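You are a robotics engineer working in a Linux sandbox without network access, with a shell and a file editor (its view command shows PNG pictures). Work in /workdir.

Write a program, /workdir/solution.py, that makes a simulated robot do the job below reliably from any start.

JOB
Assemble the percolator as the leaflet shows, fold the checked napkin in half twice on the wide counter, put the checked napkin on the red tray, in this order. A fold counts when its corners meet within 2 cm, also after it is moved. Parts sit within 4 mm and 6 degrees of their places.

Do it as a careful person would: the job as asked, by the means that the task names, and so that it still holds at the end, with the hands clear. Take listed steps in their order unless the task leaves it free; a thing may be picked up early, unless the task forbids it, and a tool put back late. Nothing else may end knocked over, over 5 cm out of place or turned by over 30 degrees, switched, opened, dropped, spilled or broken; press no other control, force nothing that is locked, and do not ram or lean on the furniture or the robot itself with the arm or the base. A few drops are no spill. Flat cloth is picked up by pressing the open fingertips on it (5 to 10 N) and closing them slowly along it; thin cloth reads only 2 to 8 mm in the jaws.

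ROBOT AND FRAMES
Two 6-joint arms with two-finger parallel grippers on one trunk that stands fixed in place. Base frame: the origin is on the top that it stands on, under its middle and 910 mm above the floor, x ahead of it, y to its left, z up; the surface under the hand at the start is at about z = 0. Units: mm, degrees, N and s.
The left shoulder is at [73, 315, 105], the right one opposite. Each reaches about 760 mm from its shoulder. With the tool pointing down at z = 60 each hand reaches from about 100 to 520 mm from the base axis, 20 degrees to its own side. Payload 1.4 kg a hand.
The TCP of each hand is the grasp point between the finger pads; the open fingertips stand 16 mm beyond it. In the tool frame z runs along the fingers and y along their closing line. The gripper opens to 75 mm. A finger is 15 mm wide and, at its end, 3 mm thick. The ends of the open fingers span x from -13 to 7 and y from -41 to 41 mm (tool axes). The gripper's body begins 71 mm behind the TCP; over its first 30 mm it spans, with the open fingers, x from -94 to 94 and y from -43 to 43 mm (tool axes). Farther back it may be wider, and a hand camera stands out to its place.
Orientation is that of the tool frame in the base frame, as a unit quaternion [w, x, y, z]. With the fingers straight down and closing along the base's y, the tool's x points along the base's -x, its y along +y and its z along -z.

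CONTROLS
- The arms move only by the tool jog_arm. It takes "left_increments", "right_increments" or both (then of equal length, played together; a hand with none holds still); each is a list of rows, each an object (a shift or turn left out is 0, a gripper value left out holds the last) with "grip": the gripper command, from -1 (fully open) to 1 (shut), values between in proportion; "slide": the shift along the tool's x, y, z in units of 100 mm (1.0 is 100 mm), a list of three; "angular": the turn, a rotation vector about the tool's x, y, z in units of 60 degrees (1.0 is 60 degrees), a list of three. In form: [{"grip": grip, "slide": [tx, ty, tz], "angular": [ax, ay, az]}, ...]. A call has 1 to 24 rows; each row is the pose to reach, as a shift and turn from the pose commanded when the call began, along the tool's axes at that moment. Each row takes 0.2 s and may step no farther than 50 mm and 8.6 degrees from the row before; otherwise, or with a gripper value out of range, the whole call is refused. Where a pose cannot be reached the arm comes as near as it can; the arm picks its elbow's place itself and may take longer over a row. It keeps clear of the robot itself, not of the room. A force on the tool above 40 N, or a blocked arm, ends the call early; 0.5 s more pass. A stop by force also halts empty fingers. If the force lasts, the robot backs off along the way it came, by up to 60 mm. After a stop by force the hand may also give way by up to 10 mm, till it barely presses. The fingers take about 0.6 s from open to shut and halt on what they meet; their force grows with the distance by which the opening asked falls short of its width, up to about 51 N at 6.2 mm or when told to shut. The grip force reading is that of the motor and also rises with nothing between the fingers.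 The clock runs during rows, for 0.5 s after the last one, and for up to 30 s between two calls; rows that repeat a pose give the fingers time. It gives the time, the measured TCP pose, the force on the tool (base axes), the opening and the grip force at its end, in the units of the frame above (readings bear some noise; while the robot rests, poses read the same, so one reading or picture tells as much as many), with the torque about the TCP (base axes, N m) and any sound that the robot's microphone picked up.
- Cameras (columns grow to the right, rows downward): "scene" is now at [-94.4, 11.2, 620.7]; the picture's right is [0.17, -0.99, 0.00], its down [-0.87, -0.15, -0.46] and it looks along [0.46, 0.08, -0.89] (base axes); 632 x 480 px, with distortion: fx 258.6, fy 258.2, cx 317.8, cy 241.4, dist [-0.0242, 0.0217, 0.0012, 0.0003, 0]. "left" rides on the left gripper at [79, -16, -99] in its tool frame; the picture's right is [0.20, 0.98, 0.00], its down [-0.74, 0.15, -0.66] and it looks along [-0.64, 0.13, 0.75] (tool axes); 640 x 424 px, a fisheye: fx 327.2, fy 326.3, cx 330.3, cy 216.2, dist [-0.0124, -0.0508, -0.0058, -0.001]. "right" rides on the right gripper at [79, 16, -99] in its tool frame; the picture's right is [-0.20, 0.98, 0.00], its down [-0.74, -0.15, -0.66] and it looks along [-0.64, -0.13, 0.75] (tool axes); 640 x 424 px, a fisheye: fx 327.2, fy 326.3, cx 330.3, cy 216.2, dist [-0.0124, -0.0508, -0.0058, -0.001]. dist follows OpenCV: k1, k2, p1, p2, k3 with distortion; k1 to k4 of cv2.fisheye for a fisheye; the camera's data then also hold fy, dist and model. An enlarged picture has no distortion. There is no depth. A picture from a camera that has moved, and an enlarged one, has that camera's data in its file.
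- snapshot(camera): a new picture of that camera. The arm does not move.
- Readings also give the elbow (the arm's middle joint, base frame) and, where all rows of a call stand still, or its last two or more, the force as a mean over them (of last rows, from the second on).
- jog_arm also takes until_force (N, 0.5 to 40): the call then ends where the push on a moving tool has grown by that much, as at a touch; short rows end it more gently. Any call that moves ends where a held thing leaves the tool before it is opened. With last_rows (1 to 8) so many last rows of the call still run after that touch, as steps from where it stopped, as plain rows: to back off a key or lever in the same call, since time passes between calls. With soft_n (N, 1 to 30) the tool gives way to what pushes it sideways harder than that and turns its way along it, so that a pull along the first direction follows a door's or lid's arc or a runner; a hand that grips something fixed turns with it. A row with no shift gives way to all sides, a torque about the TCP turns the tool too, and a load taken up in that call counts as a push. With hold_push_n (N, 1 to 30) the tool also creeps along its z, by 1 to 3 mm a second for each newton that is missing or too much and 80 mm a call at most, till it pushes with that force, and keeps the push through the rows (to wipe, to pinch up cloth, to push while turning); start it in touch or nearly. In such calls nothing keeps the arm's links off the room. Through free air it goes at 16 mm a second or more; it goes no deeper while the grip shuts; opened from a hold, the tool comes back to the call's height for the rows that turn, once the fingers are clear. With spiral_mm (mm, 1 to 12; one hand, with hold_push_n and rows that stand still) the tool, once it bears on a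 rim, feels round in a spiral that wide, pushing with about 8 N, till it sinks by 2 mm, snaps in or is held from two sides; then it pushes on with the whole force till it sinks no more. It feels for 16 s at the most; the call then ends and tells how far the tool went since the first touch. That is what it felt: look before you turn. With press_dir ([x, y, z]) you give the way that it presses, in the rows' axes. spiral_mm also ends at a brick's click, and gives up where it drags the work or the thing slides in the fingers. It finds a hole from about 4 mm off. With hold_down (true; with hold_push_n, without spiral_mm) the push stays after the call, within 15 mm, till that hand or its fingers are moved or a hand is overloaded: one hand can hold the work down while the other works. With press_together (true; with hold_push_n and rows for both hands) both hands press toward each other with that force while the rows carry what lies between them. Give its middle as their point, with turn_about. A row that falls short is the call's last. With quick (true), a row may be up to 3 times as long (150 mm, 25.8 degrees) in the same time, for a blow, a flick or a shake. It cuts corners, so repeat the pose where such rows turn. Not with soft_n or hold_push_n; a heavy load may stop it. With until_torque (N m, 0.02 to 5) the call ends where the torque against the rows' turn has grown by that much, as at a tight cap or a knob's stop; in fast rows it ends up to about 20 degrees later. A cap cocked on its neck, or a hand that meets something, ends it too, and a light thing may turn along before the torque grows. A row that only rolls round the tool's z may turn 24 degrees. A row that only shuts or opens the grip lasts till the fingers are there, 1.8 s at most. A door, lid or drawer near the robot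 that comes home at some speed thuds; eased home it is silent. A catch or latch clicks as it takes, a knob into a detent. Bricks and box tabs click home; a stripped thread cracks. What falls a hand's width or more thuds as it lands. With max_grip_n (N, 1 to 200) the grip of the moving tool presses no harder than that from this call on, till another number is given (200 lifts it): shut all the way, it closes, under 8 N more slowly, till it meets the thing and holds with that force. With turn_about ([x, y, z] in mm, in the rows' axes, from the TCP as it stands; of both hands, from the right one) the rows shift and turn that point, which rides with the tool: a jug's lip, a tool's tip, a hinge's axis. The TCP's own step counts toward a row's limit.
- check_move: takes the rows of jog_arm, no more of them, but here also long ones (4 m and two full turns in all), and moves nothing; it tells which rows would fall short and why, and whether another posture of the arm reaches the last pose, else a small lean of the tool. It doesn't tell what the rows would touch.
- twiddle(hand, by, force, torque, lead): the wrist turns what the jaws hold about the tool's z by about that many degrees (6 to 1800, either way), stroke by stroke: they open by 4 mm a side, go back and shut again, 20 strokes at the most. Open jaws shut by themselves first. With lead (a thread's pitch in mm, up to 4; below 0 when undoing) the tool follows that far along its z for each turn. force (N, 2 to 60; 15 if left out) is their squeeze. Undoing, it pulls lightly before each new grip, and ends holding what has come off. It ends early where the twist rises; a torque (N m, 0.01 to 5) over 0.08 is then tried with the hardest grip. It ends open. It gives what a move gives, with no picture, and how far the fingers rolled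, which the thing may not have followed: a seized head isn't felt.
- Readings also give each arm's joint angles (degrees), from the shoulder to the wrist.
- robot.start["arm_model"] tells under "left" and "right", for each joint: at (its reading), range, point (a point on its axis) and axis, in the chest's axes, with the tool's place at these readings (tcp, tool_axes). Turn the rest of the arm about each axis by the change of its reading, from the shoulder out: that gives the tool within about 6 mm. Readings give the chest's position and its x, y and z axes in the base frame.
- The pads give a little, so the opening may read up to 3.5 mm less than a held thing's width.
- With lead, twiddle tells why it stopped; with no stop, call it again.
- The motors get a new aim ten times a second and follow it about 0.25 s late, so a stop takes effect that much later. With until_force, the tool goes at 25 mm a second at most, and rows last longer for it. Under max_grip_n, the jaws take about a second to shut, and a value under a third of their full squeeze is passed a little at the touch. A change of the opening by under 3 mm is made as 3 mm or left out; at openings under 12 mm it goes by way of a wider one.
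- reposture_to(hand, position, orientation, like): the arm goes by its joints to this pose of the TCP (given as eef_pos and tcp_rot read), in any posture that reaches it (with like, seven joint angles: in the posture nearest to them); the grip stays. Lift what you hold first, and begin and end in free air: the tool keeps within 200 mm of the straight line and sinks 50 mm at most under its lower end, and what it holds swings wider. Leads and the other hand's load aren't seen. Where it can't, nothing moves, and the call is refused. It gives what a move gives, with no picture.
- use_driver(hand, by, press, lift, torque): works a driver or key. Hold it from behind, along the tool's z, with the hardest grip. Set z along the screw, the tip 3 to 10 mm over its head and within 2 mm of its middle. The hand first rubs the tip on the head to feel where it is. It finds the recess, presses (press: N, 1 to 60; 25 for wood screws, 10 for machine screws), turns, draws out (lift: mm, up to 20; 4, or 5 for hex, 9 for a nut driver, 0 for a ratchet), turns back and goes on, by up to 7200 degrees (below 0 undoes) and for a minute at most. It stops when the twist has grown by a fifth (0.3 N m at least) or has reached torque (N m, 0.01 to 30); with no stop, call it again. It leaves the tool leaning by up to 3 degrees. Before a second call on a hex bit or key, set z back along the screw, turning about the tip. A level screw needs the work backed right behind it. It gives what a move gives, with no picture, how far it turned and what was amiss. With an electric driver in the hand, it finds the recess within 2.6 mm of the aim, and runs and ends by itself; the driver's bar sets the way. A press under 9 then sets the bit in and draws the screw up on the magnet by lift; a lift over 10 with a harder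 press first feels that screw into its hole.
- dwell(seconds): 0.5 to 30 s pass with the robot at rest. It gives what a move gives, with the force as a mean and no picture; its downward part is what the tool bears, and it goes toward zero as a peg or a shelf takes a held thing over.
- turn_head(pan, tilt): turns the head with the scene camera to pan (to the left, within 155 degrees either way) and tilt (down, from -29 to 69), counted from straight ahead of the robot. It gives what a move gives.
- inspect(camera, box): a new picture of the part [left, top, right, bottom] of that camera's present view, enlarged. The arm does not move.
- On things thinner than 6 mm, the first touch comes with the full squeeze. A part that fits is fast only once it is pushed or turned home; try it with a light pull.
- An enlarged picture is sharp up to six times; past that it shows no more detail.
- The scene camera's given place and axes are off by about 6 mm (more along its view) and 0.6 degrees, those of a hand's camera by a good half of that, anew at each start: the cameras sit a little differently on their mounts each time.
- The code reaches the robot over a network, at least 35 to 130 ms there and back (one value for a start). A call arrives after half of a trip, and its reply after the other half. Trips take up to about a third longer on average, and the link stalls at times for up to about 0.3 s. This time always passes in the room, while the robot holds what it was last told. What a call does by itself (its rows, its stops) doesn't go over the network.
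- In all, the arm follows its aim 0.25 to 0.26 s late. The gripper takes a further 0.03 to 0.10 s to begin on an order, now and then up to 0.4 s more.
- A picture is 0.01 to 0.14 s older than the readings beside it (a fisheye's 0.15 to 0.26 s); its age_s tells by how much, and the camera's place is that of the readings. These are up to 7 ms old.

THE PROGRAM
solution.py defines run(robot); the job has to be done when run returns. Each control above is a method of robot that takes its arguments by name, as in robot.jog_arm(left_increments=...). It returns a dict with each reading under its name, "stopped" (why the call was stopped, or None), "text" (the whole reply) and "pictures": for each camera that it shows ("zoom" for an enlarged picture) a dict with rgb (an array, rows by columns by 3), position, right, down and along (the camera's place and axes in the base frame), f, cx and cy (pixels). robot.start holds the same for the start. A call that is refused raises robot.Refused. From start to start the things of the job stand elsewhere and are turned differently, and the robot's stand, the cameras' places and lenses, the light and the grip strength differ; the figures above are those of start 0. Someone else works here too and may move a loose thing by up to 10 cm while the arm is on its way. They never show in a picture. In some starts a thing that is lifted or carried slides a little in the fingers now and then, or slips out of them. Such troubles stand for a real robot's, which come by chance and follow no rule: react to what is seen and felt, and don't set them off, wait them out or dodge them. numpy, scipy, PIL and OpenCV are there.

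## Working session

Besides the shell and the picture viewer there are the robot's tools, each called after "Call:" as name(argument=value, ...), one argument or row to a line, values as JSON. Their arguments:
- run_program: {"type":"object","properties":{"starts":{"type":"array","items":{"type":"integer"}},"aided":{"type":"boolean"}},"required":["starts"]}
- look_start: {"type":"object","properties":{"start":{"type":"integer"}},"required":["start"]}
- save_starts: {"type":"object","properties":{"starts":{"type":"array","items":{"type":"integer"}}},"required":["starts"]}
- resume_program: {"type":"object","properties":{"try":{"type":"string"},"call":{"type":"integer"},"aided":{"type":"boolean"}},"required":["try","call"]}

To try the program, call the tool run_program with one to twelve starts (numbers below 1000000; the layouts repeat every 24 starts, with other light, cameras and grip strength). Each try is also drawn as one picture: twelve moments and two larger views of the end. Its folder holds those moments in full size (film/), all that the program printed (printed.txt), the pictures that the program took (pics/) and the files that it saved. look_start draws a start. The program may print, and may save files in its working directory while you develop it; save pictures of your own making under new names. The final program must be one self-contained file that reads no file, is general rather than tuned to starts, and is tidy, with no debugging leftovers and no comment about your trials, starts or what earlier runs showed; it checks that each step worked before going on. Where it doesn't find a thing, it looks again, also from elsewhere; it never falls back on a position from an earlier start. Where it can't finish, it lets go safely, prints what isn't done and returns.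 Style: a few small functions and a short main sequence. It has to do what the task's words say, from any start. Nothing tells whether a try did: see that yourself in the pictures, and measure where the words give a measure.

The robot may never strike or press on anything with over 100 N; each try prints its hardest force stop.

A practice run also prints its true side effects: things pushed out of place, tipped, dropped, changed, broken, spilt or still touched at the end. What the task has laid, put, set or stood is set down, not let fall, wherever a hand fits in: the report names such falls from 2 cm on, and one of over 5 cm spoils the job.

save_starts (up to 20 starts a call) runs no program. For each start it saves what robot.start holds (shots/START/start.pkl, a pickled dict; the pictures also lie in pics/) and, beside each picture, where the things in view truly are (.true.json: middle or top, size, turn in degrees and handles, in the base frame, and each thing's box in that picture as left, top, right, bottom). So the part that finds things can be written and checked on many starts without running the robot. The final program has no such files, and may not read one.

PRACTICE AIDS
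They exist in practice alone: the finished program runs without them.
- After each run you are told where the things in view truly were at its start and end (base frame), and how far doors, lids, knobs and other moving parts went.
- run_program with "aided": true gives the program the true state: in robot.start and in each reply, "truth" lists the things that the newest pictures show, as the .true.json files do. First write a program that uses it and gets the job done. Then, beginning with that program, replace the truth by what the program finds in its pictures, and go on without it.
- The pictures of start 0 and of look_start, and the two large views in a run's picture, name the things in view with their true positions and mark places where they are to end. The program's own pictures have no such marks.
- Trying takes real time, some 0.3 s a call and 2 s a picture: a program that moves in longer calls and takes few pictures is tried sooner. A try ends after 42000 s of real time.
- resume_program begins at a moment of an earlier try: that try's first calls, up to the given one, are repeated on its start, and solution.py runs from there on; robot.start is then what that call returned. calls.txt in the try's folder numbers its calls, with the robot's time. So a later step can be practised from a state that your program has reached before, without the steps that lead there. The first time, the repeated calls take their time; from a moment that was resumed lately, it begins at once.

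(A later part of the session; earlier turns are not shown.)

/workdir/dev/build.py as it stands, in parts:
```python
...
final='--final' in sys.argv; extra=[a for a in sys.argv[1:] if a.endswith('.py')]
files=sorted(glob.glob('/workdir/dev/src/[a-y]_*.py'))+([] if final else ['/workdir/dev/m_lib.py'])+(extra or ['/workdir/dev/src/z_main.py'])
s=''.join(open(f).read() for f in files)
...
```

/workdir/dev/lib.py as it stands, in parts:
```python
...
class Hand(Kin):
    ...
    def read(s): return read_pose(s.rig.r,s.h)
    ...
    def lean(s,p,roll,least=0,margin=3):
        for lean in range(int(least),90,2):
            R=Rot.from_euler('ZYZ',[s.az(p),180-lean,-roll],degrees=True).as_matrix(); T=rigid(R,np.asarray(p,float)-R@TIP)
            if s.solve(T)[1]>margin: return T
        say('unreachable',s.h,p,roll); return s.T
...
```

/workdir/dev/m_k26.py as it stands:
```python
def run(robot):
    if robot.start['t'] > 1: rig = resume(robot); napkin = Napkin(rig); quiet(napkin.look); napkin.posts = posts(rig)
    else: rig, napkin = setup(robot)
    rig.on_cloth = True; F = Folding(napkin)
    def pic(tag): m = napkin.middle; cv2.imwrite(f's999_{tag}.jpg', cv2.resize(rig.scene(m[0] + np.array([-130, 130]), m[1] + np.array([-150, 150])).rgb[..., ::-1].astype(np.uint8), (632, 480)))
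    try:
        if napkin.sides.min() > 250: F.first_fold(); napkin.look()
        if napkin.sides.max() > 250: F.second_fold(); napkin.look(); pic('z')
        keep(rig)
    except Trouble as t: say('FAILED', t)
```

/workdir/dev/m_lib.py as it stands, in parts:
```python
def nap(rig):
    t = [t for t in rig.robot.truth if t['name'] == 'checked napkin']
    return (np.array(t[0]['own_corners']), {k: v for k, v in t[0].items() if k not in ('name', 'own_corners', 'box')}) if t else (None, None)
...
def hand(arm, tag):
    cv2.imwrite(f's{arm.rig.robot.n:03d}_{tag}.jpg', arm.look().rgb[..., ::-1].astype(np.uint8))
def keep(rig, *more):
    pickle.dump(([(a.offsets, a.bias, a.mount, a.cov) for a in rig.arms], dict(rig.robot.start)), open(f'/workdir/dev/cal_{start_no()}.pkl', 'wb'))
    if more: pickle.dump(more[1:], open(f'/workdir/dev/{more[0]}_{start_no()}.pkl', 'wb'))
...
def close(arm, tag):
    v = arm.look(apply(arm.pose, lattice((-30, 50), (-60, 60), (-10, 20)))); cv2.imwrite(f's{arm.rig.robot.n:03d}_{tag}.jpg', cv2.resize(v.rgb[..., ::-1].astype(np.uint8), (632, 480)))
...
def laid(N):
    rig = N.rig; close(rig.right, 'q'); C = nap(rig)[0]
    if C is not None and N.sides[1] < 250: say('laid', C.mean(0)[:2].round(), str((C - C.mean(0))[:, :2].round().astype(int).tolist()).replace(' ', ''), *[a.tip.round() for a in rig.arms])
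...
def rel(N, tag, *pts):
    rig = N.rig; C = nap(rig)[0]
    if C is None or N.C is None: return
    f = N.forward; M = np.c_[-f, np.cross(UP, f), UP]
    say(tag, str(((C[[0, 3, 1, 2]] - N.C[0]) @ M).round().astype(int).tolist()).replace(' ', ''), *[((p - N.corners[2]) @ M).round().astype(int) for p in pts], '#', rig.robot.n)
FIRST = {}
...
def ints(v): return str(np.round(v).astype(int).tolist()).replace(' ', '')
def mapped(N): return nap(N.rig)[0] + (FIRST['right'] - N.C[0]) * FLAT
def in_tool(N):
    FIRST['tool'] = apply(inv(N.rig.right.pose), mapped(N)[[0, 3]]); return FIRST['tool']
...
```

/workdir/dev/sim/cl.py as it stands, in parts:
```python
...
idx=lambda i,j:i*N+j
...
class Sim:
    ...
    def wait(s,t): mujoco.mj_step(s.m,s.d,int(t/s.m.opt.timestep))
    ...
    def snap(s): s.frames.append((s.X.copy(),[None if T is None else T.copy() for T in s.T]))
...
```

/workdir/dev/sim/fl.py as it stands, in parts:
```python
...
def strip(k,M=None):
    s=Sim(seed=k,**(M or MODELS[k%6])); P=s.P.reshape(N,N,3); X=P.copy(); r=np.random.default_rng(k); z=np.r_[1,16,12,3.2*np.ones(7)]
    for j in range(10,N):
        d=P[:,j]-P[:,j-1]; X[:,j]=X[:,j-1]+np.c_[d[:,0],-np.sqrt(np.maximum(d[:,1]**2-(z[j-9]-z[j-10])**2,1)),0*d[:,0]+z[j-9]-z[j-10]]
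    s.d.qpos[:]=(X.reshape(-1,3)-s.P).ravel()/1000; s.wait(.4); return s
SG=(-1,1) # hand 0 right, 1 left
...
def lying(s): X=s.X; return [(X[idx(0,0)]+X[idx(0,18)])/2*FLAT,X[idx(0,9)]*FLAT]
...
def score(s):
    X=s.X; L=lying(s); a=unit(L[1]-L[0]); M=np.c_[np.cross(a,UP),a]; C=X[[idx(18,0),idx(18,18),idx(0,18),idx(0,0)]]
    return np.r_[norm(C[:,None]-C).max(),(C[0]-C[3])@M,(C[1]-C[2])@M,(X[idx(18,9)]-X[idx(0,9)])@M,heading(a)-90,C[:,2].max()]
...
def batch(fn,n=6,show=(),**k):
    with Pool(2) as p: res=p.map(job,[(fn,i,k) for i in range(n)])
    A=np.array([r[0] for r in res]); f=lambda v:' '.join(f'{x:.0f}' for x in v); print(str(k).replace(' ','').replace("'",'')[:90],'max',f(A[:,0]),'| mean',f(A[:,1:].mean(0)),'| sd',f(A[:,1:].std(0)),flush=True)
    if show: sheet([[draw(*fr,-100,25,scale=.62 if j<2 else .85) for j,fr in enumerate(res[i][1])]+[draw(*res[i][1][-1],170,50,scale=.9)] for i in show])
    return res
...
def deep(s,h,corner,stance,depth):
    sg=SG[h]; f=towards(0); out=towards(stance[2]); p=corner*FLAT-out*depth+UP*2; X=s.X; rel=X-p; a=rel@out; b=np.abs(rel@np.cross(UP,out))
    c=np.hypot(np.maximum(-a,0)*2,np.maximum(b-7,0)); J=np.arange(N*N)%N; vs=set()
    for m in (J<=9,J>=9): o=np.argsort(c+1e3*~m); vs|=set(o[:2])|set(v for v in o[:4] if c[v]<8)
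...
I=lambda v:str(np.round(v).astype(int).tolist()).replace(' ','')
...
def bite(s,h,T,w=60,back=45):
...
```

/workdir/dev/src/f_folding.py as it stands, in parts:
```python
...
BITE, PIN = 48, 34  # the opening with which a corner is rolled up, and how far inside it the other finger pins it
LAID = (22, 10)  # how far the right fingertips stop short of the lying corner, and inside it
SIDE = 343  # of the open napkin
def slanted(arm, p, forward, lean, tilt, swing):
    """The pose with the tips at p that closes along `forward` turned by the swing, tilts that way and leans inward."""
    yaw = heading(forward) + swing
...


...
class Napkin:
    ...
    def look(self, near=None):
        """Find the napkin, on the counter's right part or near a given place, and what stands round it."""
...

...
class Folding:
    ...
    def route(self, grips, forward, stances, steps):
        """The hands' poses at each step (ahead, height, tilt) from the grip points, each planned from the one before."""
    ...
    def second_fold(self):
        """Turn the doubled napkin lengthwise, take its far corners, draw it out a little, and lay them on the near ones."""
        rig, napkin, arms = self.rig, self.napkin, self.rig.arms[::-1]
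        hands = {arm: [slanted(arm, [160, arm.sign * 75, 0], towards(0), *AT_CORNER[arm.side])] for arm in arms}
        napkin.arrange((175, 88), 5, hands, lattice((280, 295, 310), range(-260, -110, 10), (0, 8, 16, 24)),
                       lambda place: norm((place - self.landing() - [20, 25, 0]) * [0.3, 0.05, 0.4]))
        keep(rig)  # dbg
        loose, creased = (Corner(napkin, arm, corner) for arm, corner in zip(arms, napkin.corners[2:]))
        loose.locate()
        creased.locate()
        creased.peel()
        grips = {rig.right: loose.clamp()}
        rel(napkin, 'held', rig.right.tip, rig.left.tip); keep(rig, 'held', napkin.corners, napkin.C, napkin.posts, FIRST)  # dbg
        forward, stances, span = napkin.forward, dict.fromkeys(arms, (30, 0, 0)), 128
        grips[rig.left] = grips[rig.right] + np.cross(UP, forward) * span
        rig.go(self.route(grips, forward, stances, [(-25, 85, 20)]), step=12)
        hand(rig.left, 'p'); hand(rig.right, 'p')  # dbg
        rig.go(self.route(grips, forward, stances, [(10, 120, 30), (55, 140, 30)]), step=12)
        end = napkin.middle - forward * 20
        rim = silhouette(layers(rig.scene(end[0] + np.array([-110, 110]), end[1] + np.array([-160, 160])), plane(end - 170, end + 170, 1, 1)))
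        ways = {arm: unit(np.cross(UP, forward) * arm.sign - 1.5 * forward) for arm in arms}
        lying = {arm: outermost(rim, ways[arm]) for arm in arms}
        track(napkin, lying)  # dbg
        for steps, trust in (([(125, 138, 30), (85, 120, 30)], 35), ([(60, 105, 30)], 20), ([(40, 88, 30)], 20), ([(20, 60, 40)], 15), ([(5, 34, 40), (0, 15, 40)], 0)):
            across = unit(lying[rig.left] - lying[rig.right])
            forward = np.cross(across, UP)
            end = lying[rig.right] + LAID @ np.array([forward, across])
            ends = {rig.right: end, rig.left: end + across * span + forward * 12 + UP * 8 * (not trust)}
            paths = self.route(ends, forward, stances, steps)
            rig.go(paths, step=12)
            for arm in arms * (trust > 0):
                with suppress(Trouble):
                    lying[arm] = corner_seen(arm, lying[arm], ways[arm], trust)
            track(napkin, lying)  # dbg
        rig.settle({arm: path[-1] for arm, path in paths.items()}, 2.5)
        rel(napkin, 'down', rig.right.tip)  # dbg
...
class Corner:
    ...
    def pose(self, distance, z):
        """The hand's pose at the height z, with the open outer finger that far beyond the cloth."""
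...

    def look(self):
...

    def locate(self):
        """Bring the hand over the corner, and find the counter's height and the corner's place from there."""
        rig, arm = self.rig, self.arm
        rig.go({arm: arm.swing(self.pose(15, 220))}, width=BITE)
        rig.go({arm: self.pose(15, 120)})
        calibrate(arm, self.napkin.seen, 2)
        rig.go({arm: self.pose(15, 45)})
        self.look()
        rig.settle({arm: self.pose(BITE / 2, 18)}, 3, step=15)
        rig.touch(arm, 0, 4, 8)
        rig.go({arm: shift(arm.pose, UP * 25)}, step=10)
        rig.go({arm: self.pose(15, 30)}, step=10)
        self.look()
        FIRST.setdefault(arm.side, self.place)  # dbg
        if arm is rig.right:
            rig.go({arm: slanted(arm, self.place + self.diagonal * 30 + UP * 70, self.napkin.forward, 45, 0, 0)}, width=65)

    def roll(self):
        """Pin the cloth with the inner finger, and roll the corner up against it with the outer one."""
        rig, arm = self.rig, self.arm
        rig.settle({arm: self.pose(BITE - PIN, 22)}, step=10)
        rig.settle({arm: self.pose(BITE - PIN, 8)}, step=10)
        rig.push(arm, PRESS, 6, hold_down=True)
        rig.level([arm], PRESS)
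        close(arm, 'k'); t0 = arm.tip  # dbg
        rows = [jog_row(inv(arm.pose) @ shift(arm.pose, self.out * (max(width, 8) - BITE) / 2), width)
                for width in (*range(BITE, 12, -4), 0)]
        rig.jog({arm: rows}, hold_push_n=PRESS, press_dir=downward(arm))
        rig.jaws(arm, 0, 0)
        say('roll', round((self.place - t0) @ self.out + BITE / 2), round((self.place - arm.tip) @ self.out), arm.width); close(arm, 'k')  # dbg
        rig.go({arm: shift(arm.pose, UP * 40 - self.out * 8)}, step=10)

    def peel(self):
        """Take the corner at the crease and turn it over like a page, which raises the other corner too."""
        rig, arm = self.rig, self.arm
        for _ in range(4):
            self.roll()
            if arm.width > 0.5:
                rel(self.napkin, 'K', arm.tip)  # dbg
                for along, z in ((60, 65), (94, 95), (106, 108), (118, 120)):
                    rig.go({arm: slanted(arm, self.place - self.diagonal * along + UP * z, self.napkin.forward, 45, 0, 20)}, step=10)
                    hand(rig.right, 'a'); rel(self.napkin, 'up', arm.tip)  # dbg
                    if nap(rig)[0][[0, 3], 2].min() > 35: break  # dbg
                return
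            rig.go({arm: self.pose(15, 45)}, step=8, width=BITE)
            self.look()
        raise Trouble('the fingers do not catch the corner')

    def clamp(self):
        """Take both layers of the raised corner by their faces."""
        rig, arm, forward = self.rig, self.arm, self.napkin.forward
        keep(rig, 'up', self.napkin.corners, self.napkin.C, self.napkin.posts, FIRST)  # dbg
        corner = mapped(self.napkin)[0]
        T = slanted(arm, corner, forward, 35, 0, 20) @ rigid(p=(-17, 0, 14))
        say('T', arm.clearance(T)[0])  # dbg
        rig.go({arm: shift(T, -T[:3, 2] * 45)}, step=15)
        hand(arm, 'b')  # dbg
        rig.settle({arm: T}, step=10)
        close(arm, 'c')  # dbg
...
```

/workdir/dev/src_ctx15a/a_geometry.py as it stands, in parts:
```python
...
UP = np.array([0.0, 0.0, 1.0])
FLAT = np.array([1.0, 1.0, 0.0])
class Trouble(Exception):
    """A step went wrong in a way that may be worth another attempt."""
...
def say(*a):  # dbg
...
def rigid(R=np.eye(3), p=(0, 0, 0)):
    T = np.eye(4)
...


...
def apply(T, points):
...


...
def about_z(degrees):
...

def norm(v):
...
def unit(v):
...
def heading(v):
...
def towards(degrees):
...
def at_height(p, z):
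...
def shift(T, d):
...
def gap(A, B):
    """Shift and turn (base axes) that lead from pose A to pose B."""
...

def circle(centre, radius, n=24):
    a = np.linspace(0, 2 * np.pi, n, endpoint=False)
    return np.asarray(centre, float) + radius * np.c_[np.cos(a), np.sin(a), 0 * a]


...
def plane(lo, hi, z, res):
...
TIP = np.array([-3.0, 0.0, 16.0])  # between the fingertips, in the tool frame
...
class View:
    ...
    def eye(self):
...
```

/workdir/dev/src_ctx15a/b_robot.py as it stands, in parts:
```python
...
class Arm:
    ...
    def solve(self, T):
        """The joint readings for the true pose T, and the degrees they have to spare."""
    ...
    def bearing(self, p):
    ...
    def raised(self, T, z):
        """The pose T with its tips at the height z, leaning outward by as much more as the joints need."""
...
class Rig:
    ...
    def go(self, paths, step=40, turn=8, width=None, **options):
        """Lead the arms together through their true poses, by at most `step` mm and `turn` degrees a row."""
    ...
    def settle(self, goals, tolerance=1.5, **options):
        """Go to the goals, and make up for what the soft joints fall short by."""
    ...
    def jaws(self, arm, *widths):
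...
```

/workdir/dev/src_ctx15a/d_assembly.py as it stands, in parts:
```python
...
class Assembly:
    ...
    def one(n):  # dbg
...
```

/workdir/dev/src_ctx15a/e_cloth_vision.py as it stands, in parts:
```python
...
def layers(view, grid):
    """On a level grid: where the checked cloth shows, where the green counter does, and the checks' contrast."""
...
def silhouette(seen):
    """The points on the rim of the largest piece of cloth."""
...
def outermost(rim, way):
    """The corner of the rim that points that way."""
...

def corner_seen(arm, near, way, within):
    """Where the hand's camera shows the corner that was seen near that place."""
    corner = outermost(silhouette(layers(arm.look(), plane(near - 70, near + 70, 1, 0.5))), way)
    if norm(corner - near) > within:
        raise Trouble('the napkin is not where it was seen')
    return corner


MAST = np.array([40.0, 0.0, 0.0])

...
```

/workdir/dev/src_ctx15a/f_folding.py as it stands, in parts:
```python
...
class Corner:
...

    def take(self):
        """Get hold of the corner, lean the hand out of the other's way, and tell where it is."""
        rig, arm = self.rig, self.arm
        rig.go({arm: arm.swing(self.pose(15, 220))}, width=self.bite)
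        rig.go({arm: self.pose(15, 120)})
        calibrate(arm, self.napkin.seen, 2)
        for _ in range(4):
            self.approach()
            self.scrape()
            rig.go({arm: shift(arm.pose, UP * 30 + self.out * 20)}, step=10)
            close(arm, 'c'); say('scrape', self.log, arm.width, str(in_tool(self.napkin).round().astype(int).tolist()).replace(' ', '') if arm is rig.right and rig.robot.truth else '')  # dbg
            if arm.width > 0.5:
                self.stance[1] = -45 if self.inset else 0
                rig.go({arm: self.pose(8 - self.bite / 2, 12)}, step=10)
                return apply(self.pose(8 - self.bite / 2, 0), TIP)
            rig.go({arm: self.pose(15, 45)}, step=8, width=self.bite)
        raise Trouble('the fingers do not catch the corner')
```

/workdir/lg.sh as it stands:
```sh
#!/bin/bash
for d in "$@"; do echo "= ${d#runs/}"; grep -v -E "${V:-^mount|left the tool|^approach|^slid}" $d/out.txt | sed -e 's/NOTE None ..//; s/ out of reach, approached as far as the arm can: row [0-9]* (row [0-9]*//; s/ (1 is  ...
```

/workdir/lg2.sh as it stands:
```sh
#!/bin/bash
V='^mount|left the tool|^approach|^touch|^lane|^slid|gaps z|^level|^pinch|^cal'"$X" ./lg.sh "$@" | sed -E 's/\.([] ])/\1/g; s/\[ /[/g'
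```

```bash
cd /workdir && python3 - <<'E'
import re
p='dev/src/e_cloth_vision.py'; s=open(p).read()
a=s.index('def corner_seen'); b=s.index('MAST =')
s=s[:a]+'''def corner_seen(arm, near, way, within):
    """Where the hand's camera shows the corner that is expected near that place, and at its height."""
    corner = outermost(silhouette(layers(arm.look(), plane(near - 70, near + 70, near[2] + 1, 0.5))), way) + UP * near[2]
    if norm(corner - near) > within:
        raise Trouble('the napkin is not where it was seen')
    return corner


'''+s[b:]
open(p,'w').write(s)
p='dev/src/a_geometry.py'; s=open(p).read()
s=s.replace('''def circle(''','''def crossing(rays):
    """The point nearest to the rays, each given by two points."""
    across = [np.eye(3) - np.outer(unit(b - a), unit(b - a)) for a, b in rays]
    return np.linalg.solve(sum(across), sum(P @ a for P, (a, _) in zip(across, rays)))


def circle(''')
open(p,'w').write(s)
p='dev/src/f_folding.py'; s=open(p).read()
a=s.index('        if arm is rig.right:\n            rig.go({arm: slanted(arm, self.place + self.diagonal'); b=s.index('    def roll')
s=s[:a]+'''
    def lookouts(self):
        """Two poses beside the corner from which the camera sees it rise, the nearer one first."""
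        arm, forward = self.arm, self.napkin.forward
        beside = self.place + np.cross(forward, UP) * 25
        poses = [arm.raised(slanted(arm, beside + forward * ahead, forward, 25, 0, -25), 90) for ahead in (-45, 40)]
        return sorted(poses, key=lambda T: norm(gap(arm.pose, T)))

    def sight(self, height):
        """Where the corner is that has risen to about that height."""
        rays = []
        for T in self.lookouts():
            self.rig.go({self.arm: T})
            seen = corner_seen(self.arm, self.place + UP * height, about_z(-15) @ self.napkin.forward, 65)
            rays.append((self.arm.lens.eye, seen))
            hand(self.arm, 'a')  # dbg
        say('sight', ints(crossing(rays) - mapped(self.napkin)[0]))  # dbg
        return crossing(rays)

'''+s[b:]
a=s.index('    def peel')
s=s[:a]+'''    def take(self):
        """Roll the corner into the jaws."""
        for _ in range(4):
            self.roll()
            if self.arm.width > 0.5:
                return
            self.rig.go({self.arm: self.pose(15, 45)}, step=8, width=BITE)
            self.look()
        raise Trouble('the fingers do not catch the corner')

    def peel(self, other):
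        """Turn the held corner over like a page till the other one has risen too, and tell where that is."""
        rig, arm, height = self.rig, self.arm, 20
        poses = [slanted(arm, self.place - self.diagonal * z + UP * (z + 2), self.napkin.forward, 45, 0, 20) for z in (62, 102, 112, 122, 132)]
        rig.go({arm: poses[0]}, step=10)
        for T in poses[1:]:
            rig.go({arm: T}, step=10)
            corner = other.sight(height)
            rel(self.napkin, 'up', arm.tip)  # dbg
            if corner[2] > 27:
                break
            height = corner[2] + 12
        return corner

    def clamp(self, corner, holder):
        """Take both layers of the raised corner by their faces."""
        rig, arm = self.rig, self.arm
        p, z = corner + 25 * unit((holder.tip - corner) * FLAT), max(corner[2] - 13, 8)
        T = slanted(arm, p, towards(arm.bearing(p)), 20, 0, 12)
        rig.go({arm: arm.raised(shift(T, T[:3, 0] * 20), z + 60)}, step=20)
        rig.settle({arm: arm.raised(T, z)}, step=10)
        close(arm, 'c')  # dbg
        rig.jaws(arm, 45, 30, 15, 0, 0)
        close(arm, 'c'); say('clamp', arm.width, ints(in_tool(self.napkin)))  # dbg
        return arm.tip * FLAT


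'''
s=s.replace('''        loose.locate()
        creased.locate()
        creased.peel()
        grips = {rig.right: loose.clamp()}
''','''        loose.locate()
        rig.go({rig.right: [loose.pose(15, 70), loose.lookouts()[0]]}, width=65)
        creased.locate()
        creased.take()
        grips = {rig.right: loose.clamp(creased.peel(loose), rig.left)}
''')
s=s.replace('LAID = (22, 10)','LAID = (23, 16)')
open(p,'w').write(s)
E
cat >> dev/sim/fl.py <<'E'
def kink(s):
    X=s.X.reshape(N,N,3)[:,9]; d=np.diff(X,axis=0); d/=norm(d)[:,None]; a=np.degrees(np.arccos(np.sum(d[1:]*d[:-1],1).clip(-1,1))); i=a[:14].argmax(); return f'{i+1}:{X[i+1,2]:.0f}'
def flipy(k,D=30,lean=(20,30),laid=(23,16),W=128,first=[(-25,85,20,-25,100),(10,120,30,10,120),(55,140,30,55,140)],tilt=30,fin=40,lay=[(125,138,137,138),(85,120,97,120),(60,105,72,105),(40,88,52,88),(20,60,32,60),(5,34,17,42),(0,15,12,23)],go=let_go,v=0,inset=25,down=13):
    s=strip(k); X=s.X.copy(); f=towards(0); r=np.random.default_rng(k); d=-towards(45); K=X[idx(18,9)]*FLAT; log=[]
    p=deep(s,1,K,(20,0,45),D); s.go([None,shift(s.T[1],UP*20+d*8)])
    for z in (62,102,112,122,132):
        s.go([None,slanted(1,K+d*z+UP*z,f,45,0,20)]); s.wait(.1); c=s.X[idx(18,0)]
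        if z>100 and c[2]>27: break
    log+=[z,I(c-X[idx(18,0)]),kink(s)]; c=c+r.normal(0,2.5,3); p=at_height(c+inset*unit((s.T[1][:3,3]-c)*FLAT),max(c[2]-down,8)); got=bite(s,0,slanted(-1,p,f,20,0,15),65,60); s.snap()
    G=[p*FLAT,p*FLAT+[0,W,0]]; note=lambda:log.append(kink(s)+f'/{heading(np.subtract(*lying(s)))+90:.0f}')
    for a,z,t,al,zl in first: s.go([slanted(SG[h],G[h]+f*(a,al)[h]+UP*(z,zl)[h],f,lean[h],t,0) for h in (0,1)])
    s.snap(); note()
    for i,(a,z,al,zl) in enumerate(lay):
        if z>25: Ly=lying(s); ac=unit(Ly[1]-Ly[0]); f=np.cross(ac,UP)
        s.go([slanted(SG[h],Ly[0]+f*((a,al)[h]+laid[0])+ac*(laid[1]+W*h)+UP*(z,zl)[h],f,lean[h],tilt if z>70 else fin,0) for h in (0,1)]); s.wait(.05)
        if i in (1,3,len(lay)-1): s.snap(); note()
    go(s,f); s.snap()
    if v: print(*log)
    return score(s),s.frames
E
python3 dev/build.py dev/m_k26.py && cd dev/sim && python3 -c "
from fl import *
batch(flipy,show=(0,1,2),v=1)"
```

```text
1605 lines
102 [-13,-13,32] 9:13 8:16/-3 9:6/-3 9:16/-5 8:11/-8
102 [-11,-8,29] 11:34 9:29/-6 9:1/-10 9:7/-15 8:1/-19
112 [-11,-9,31] 11:31 10:39/-1 9:2/-9 8:2/-12 14:25/-13
{v:1} max 36 93 33 27 40 109 | mean -6 10 -6 -11 -6 -8 -15 5 | sd 30 13 18 20 15 17 6 6
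```

Call:
resume_program(
  try="103_start113",
  call=122,
  aided=true,
)

```text
start 113: the program ran to its end; ended at 267 s after 96 calls; force stops 0; side effects: none; picture: runs/119_start113/film.png
truly, at the start (base frame, mm): percolator middle [354.0, 130.0, 58.0], turned -171.0 degrees; pump stem middle [406.0, 272.0, 56.0], turned -91.0 degrees; coil spring middle [351.0, 337.0, 12.0], turned -91.0 degrees; coffee strainer middle [414.0, 398.0, 22.0], turned -91.0 degrees; spreader disc middle [282.0, 400.0, 10.0], turned -91.0 degrees; percolator lid middle [288.0, 276.0, 24.0], turned -91.0 degrees; checked napkin middle [415.0, -180.0, 0.0], its own corners [[209.0, -39.0, 1.0], [275.0, -375.0, 1.0], [612.0, -316.0, 1.0], [545.0, 21.0, 1.0]], 100% lying open; wide counter top [400.0, 70.0, 0.0], turned -90.0 degrees; red tray top [347.0, 333.0, 4.0], turned -91.0 degrees; red tray middle [347.0, 333.0, 6.0], turned -91.0 degrees; microwave door middle [481.0, -493.0, 144.0], turned to 0.0 degrees (shut 0.0, open 100.0); microwave time dial middle [236.0, -468.0, 149.0], turned to 0.0 degrees (shut 0.0, open 330.0); microwave stop button middle [258.0, -477.0, 47.0], slid to -0.0 (shut 0.0, open 2.0); microwave start button middle [214.0, -477.0, 47.0], slid to -0.0 (shut 0.0, open 2.0); percolator leaflet middle [708.0, 161.0, 133.0], turned -84.0 degrees; microwave turntable middle [472.0, -663.0, 49.0], turned to 0.0 degrees (shut 0.0, open 90.0)
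truly, at the end (base frame, mm): percolator middle [354.0, 130.0, 58.0], turned -171.0 degrees; pump stem middle [406.0, 272.0, 56.0], turned -91.0 degrees; coil spring middle [351.0, 337.0, 12.0], turned -91.0 degrees; coffee strainer middle [414.0, 398.0, 22.0], turned -91.0 degrees; spreader disc middle [282.0, 400.0, 10.0], turned -91.0 degrees; percolator lid middle [288.0, 276.0, 24.0], turned -91.0 degrees; checked napkin middle [316.0, -123.0, 7.0], its own corners [[285.0, -204.0, 7.0], [255.0, -231.0, 1.0], [246.0, -228.0, 1.0], [354.0, -69.0, 2.0]], 25% lying open; wide counter top [400.0, 70.0, 0.0], turned -90.0 degrees; red tray top [347.0, 333.0, 4.0], turned -91.0 degrees; microwave time dial middle [236.0, -468.0, 149.0], turned to 0.0 degrees (shut 0.0, open 330.0); microwave door middle [481.0, -493.0, 144.0], turned to 0.0 degrees (shut 0.0, open 100.0); microwave stop button middle [258.0, -477.0, 47.0], slid to -0.0 (shut 0.0, open 2.0); microwave start button middle [214.0, -477.0, 47.0], slid to -0.0 (shut 0.0, open 2.0); red tray middle [347.0, 333.0, 6.0], turned -91.0 degrees; glass dish middle [425.0, -678.0, 296.0], turned 180.0 degrees
truly, parts that move: microwave door turns from 0 (shut) to 100 (open) degrees: 0 at the start, 0 to 0 on the way, 0 at the end; microwave time dial turns from 0 (shut) to 330 (open) degrees: 0 at the start, 0 to 0 on the way, 0 at the end; microwave stop button slides from 0 (shut) to 2 (open) mm: -0 at the start, -0 to -0 on the way, -0 at the end; microwave start button slides from 0 (shut) to 2 (open) mm: -0 at the start, -0 to -0 on the way, -0 at the end; microwave turntable turns from 0 (shut) to 90 (open) degrees: 0 at the start, 0 to 0 on the way, 0 at the end
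```

```bash
cd /workdir; X='|^arr' ./lg2.sh runs/119*; python3 tags.py "a:0 a:1 c:0 c:1 p:0 p:1 L:0 L:1 L:3 R:1 R:3 z" 300 runs/119*
```

```text
= 119_start113
roll 34 26 1.80
sight [-1,-4,3]
up [[-3,1,16],[8,7,24],[335,3,0],[341,7,1]] [93 101 104] # 44
sight [-2,-7,8]
up [[4,-7,28],[59,-14,14],[335,3,0],[341,7,1]] [100 94 116] # 51
clamp 1.80 [[15,0,3],[7,34,25]]
held [[18,-14,29],[55,-9,11],[328,0,0],[337,4,1]] [21 5 24] [100 94 116] # 58
trk 142 hand [3,-1,3] corner [-8,2] w 170 1
trk 119 hand [4,2,10] corner [-1,9] w 168 10
trk 106 hand [4,2,10] corner [-2,10] w 167 13
trk 87 hand [5,3,10] corner [-2,13] w 164 13
trk 60 hand [4,4,13] corner [-2,22] w 155 14
trk 20 hand [5,5,11] corner [-5,21] w 155 14
down [[167,54,10],[79,193,2],[179,33,0],[188,37,1]] [161 77 20] # 91
look [317 -137] 5 [161 174] gaps 41 46 152 9 190 192 [[-2,-21],[-34,-45],[-43,-41],[79,107]] z 34 # 95
```

View /workdir/pics/m.png

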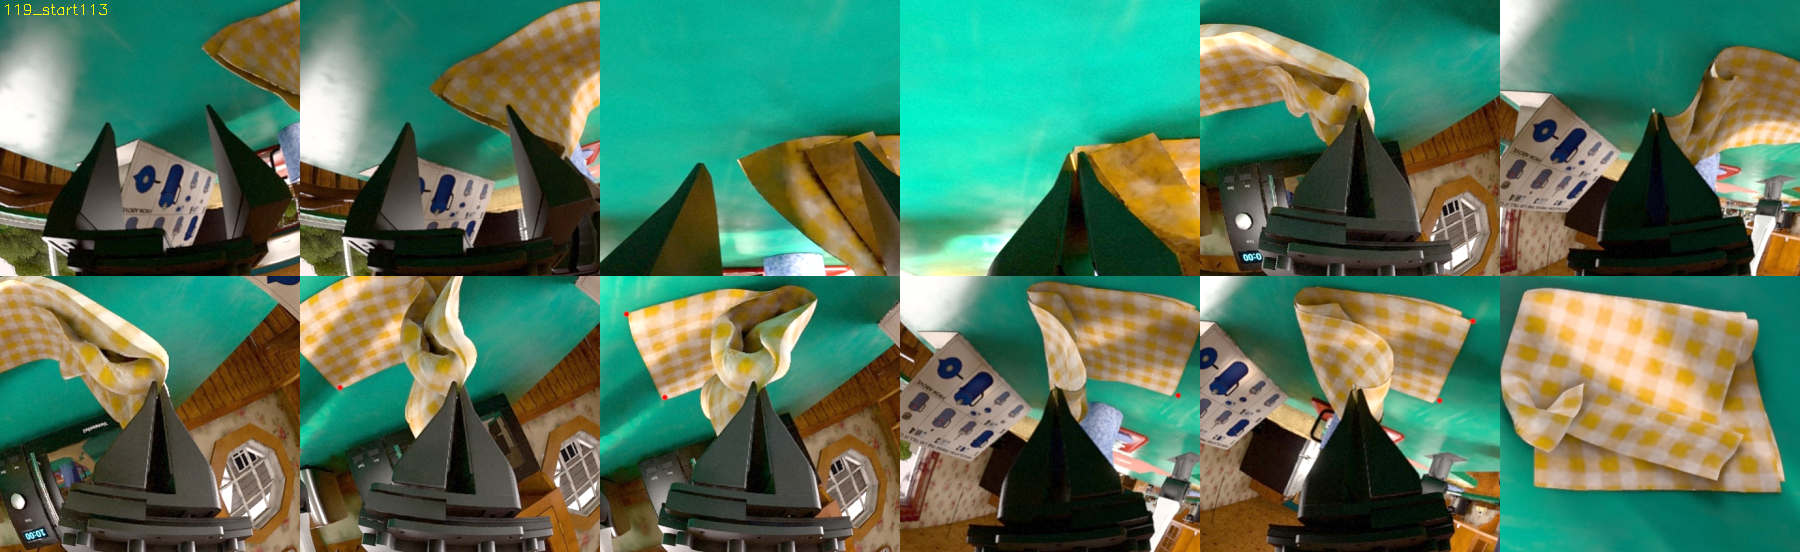

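```bash
cd /workdir; cat >> dev/sim/fl.py <<'E'
def flipz(k,D=30,KS=(20,0,45),up=(85,88),US=(40,0,20),lean=(5,35),cl=(25,0,15),b=45,down=18,slack=0,first=[(0,100,15),(30,130,30),(70,150,30)],tilt=30,fin=40,lay=[(125,150),(85,132),(55,110),(35,88),(17,60),(4,34),(0,15)],laid=(18,0),lag=4,zl=0,go=let_go,v=0):
    s=strip(k); X=s.X.copy(); f=towards(0); r=np.random.default_rng(k); d=-towards(45); K=X[idx(18,9)]*FLAT; log=[]
    p=deep(s,1,K,KS,D); s.go([None,shift(s.T[1],UP*20+d*8)]); full=p[1]-X[idx(18,0),1]
    for a,z in ((55,58),up): s.go([None,slanted(1,K+d*a+UP*z,f,*US)])
    s.wait(.2); c=s.X[idx(18,0)]; log+=[I(c-X[idx(18,0)]),kink(s)]; c=c+r.normal(0,2.5,3); h=unit(s.T[1][:3,3]+UP*18-c); T=slanted(-1,c+b*h,f,*cl); T=shift(T,T[:3,2]*down); p=T[:3,3]
    got=bite(s,0,T,65,60); s.snap(); log+=[str(got[0]).replace(' ','')]; W=norm(p-s.T[1][:3,3]); inset=full-W; W-=slack
    G=[p*FLAT,p*FLAT+[0,W,0]]; note=lambda:log.append(kink(s)+f'/{heading(np.subtract(*lying(s)))+90:.0f}')
    for a,z,t in first: s.go([slanted(SG[h],G[h]+f*a+UP*z,f,lean[h],t,0) for h in (0,1)])
    s.snap(); note()
    for i,(a,z) in enumerate(lay):
        if z>25: Ly=lying(s); ac=unit(Ly[1]-Ly[0]); f=np.cross(ac,UP)
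        s.go([slanted(SG[h],Ly[0]+f*(a+laid[0]+lag*h)+ac*(inset+laid[1]+W*h)+UP*(z+zl*h),f,lean[h],tilt if z>70 else fin,0) for h in (0,1)]); s.wait(.05)
        if i in (1,3,len(lay)-1): s.snap(); note()
    go(s,f); s.snap()
    if v: print(*log)
    return score(s),s.frames
E
cd dev/sim && python3 -c "
from fl import *
batch(flipz,show=(0,1,2,3),v=1)" 2>&1 | cat
```

```text
[-4,-4,17] 11:21 [(17,16),(18,2),(18,3),(18,15),(18,16)] 7:12/-6 9:4/1 9:2/1 9:15/3
[-4,-1,15] 11:24 [(18,2),(18,3),(18,4),(18,16)] 9:42/-3 9:10/1 9:17/1 8:1/1
[-2,0,9] 10:10 [(18,2),(18,3),(18,16),(18,17)] 10:47/-0 9:5/8 9:5/8 9:16/9
[-3,-1,12] 7:8 [(18,2),(18,3),(18,15),(18,16)] 13:97/-1 10:32/10 9:7/12 9:17/14
[-4,-4,17] 9:10 [(18,2),(18,3),(18,16)] 7:17/-4 9:7/9 9:6/13 9:18/17
[-5,-4,12] 13:45 [(18,2),(18,15),(18,16)] 14:105/-0 9:1/6 9:4/6 9:16/6
{v:1} max 30 32 26 19 38 37 | mean -2 3 -15 15 -4 -11 9 5 | sd 8 6 5 3 3 6 5 1
```

View /workdir/pics/m.png

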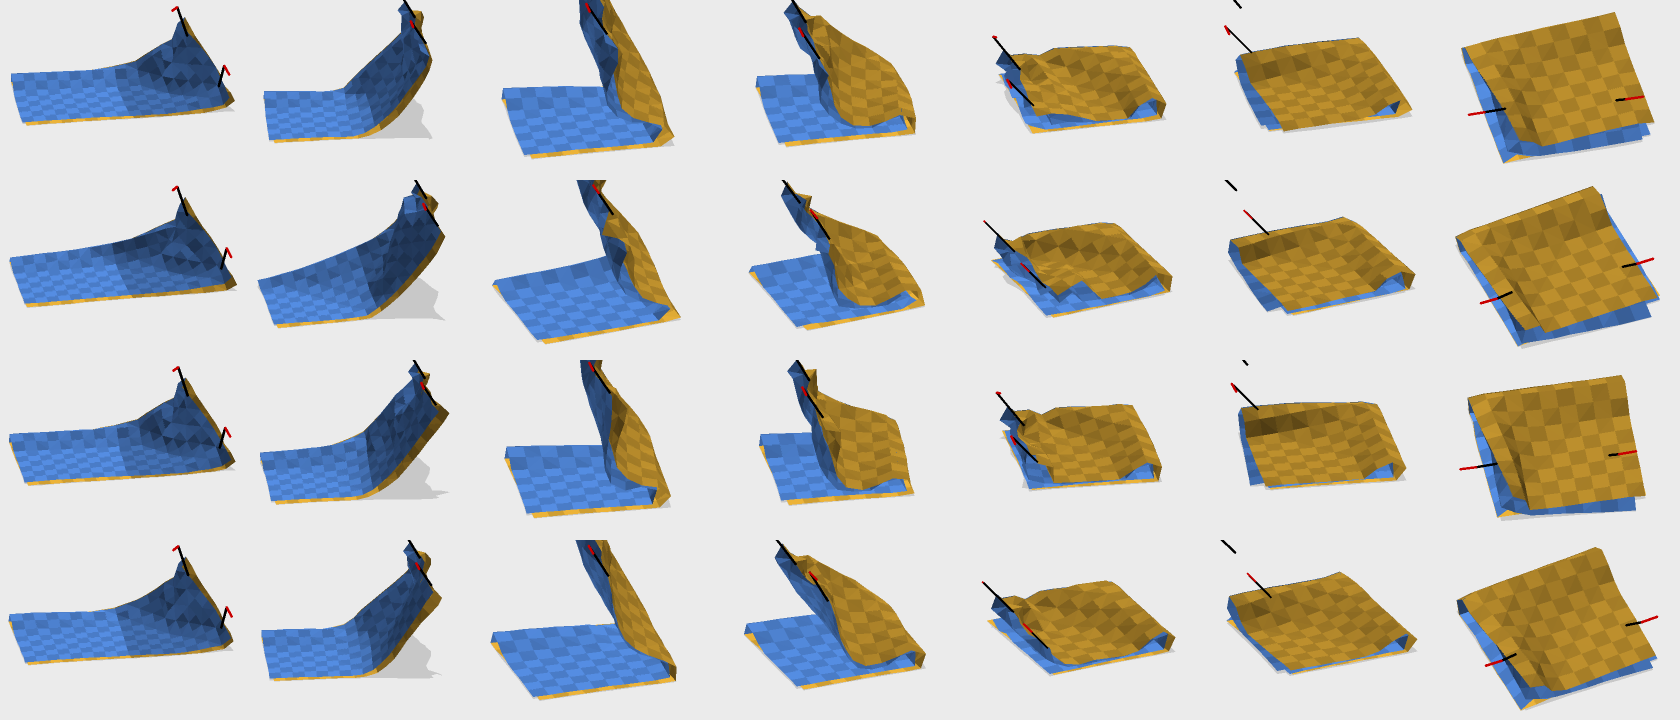

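```bash
cd /workdir && python3 - <<'E'
p='dev/src/f_folding.py'; s=open(p).read()
a=s.index('    def lookouts'); b=s.index('    def roll')
s=s[:a]+s[b:]
a=s.index('    def peel')
s=s[:a]+'''    def peel(self):
        """Begin to turn the held corner over like a page, which raises the hem."""
        self.rig.go({self.arm: [slanted(self.arm, self.place - self.diagonal * z + UP * (z + 3), self.napkin.forward, 40, 0, 20)
                                for z in (55, 85)]}, step=10)

    def take_hem(self, held):
        """Have the hem raised by the held corner, and take both its layers by their faces near this one."""
        rig, arm, forward = self.rig, self.arm, self.napkin.forward
        rig.go({arm: arm.raised(slanted(arm, self.place + np.cross(forward, UP) * 10, forward, 25, 0, -15), 75)}, width=65)
        lying = corner_seen(arm, self.place, self.diagonal, 30)
        rel(self.napkin, 'K', held.arm.tip)  # dbg
        held.peel()
        seen = corner_seen(arm, lying + UP * 12, about_z(-25) @ forward, 45)
        corner = self.place - lying + crossing([(arm.lens.eye, seen), (lying, lying + UP - 0.3 * forward)])
        hand(arm, 'a'); rel(self.napkin, 'up', held.arm.tip); say('sight', ints(corner - mapped(self.napkin)[0]))  # dbg
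        p = corner + LAID[1] * unit(held.arm.tip + UP * 18 - corner)
        T = slanted(arm, p, towards(arm.bearing(p)), 25, 0, 10) @ rigid(p=(0, 0, LAID[0]))
        z = max(apply(T, TIP)[2], 12)
        rig.go({arm: arm.raised(shift(T, T[:3, 0] * 25), z + 55)}, step=20)
        rig.settle({arm: arm.raised(T, z)}, step=10)
        close(arm, 'c')  # dbg
        rig.jaws(arm, 45, 30, 15, 0, 0)
        close(arm, 'c'); say('clamp', arm.width, ints(in_tool(self.napkin)))  # dbg


'''
a=s.index('        loose.locate()'); b=s.index('        end = napkin.middle - forward * 20')
s=s[:a]+'''        creased.locate()
        creased.take()
        loose.locate()
        loose.take_hem(creased)
        rel(napkin, 'held', rig.right.tip, rig.left.tip); keep(rig, 'held', napkin.corners, napkin.C, napkin.posts, FIRST)  # dbg
        forward, stances, span = napkin.forward, {rig.right: (5, 0, 0), rig.left: (35, 0, 0)}, norm(rig.left.tip - rig.right.tip)
        grips = {rig.right: rig.right.tip * FLAT, rig.left: rig.right.tip * FLAT + np.cross(UP, forward) * span}
        rig.go(self.route(grips, forward, stances, [(0, 100, 15)]), step=12)
        hand(rig.left, 'p'); hand(rig.right, 'p')  # dbg
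        rig.go(self.route(grips, forward, stances, [(30, 130, 30), (65, 150, 30)]), step=12)
'''+s[b:]
s=s.replace('''(([(125, 138, 30), (85, 120, 30)], 35), ([(60, 105, 30)], 20), ([(40, 88, 30)], 20), ([(20, 60, 40)], 15), ([(5, 34, 40), (0, 15, 40)], 0))''','''(([(125, 150, 30), (85, 132, 30)], 35), ([(55, 110, 30)], 25), ([(35, 88, 30)], 20), ([(17, 60, 40)], 15), ([(4, 34, 40), (0, 15, 40)], 0))''')
s=s.replace('''forward * 12 + UP * 8 * (not trust)''','''forward * 6 + UP * 8 * (not trust)''')
s=s.replace('LAID = (23, 16)','LAID = (18, 45)')
s=s.replace("        FIRST.setdefault(arm.side, self.place)  # dbg","        if arm is rig.right and rig.robot.truth: FIRST['map'] = (self.place - nap(rig)[0][0]) * FLAT  # dbg")
open(p,'w').write(s)
p='dev/m_lib.py'; s=open(p).read()
s=s.replace("(FIRST['right'] - N.C[0]) * FLAT","FIRST['map']")
open(p,'w').write(s)
E
python3 dev/build.py dev/m_k26.py
```

```text
1584 lines
```

Call:
resume_program(
  try="103_start113",
  call=122,
  aided=true,
)

```text
start 113: the program ran to its end; ended at 260 s after 84 calls; force stops 0; side effects: none; picture: runs/120_start113/film.png
truly, at the start (base frame, mm): percolator middle [354.0, 130.0, 58.0], turned -171.0 degrees; pump stem middle [406.0, 272.0, 56.0], turned -91.0 degrees; coil spring middle [351.0, 337.0, 12.0], turned -91.0 degrees; coffee strainer middle [414.0, 398.0, 22.0], turned -91.0 degrees; spreader disc middle [282.0, 400.0, 10.0], turned -91.0 degrees; percolator lid middle [288.0, 276.0, 24.0], turned -91.0 degrees; checked napkin middle [415.0, -180.0, 0.0], its own corners [[209.0, -39.0, 1.0], [275.0, -375.0, 1.0], [612.0, -316.0, 1.0], [545.0, 21.0, 1.0]], 100% lying open; wide counter top [400.0, 70.0, 0.0], turned -90.0 degrees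; red tray top [347.0, 333.0, 4.0], turned -91.0 degrees; red tray middle [347.0, 333.0, 6.0], turned -91.0 degrees; microwave door middle [481.0, -493.0, 144.0], turned to 0.0 degrees (shut 0.0, open 100.0); microwave time dial middle [236.0, -468.0, 149.0], turned to 0.0 degrees (shut 0.0, open 330.0); microwave stop button middle [258.0, -477.0, 47.0], slid to -0.0 (shut 0.0, open 2.0); microwave start button middle [214.0, -477.0, 47.0], slid to -0.0 (shut 0.0, open 2.0); percolator leaflet middle [708.0, 161.0, 133.0], turned -84.0 degrees; microwave turntable middle [472.0, -663.0, 49.0], turned to 0.0 degrees (shut 0.0, open 90.0)
truly, at the end (base frame, mm): percolator middle [354.0, 130.0, 58.0], turned -171.0 degrees; pump stem middle [406.0, 272.0, 56.0], turned -91.0 degrees; coil spring middle [351.0, 337.0, 12.0], turned -91.0 degrees; coffee strainer middle [414.0, 398.0, 22.0], turned -91.0 degrees; spreader disc middle [282.0, 400.0, 10.0], turned -91.0 degrees; percolator lid middle [288.0, 276.0, 24.0], turned -91.0 degrees; checked napkin middle [323.0, -102.0, 6.0], its own corners [[261.0, -185.0, 2.0], [292.0, -218.0, 1.0], [282.0, -216.0, 1.0], [259.0, -170.0, 2.0]], 27% lying open; wide counter top [400.0, 70.0, 0.0], turned -90.0 degrees; red tray top [347.0, 333.0, 4.0], turned -91.0 degrees; microwave time dial middle [236.0, -468.0, 149.0], turned to 0.0 degrees (shut 0.0, open 330.0); microwave door middle [481.0, -493.0, 144.0], turned to 0.0 degrees (shut 0.0, open 100.0); microwave stop button middle [258.0, -477.0, 47.0], slid to -0.0 (shut 0.0, open 2.0); microwave start button middle [214.0, -477.0, 47.0], slid to -0.0 (shut 0.0, open 2.0); red tray middle [347.0, 333.0, 6.0], turned -91.0 degrees; glass dish middle [425.0, -678.0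, 296.0], turned 180.0 degrees
truly, parts that move: microwave door turns from 0 (shut) to 100 (open) degrees: 0 at the start, 0 to 0 on the way, 0 at the end; microwave time dial turns from 0 (shut) to 330 (open) degrees: 0 at the start, 0 to 0 on the way, 0 at the end; microwave stop button slides from 0 (shut) to 2 (open) mm: -0 at the start, -0 to -0 on the way, -0 at the end; microwave start button slides from 0 (shut) to 2 (open) mm: -0 at the start, -0 to -0 on the way, -0 at the end; microwave turntable turns from 0 (shut) to 90 (open) degrees: 0 at the start, 0 to 0 on the way, 0 at the end
```

```bash
cd /workdir; X='|^arr' ./lg2.sh runs/120*; python3 tags.py "a:0 c:0 c:1 p:0 p:1 L:0 L:1 L:3 R:1 R:3 R:5 z" 300 runs/120*
```

```text
= 120_start113
roll 33 27 1.80
K [[-7,-2,0],[1,17,2],[335,8,0],[341,12,1]] [43 146 12] # 36
up [[-4,-6,12],[6,14,18],[335,8,0],[341,12,1]] [83 113 85] # 39
sight [1,4,-4]
clamp 2.10 [[36,-7,2],[18,0,1]]
held [[-1,-1,11],[11,11,20],[307,-3,0],[323,2,0]] [16 34 16] [83 113 85] # 46
trk 153 hand [8,3,9] corner [-7,3] w 169 6
trk 131 hand [10,6,15] corner [1,9] w 174 22
trk 112 hand [9,10,15] corner [0,9] w 176 23
trk 85 hand [8,11,15] corner [1,11] w 176 24
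trk 62 hand [6,12,16] corner [3,17] w 170 26
trk 23 hand [3,10,11] corner [1,14] w 170 26
down [[135,59,23],[148,74,21],[141,40,0],[152,43,0]] [141 104 18] # 79
look [335 -107] 10 [153 190] gaps 45 37 15 10 58 51 [[-10,14],[15,-24],[5,-20],[-10,29]] z 31 # 83
```

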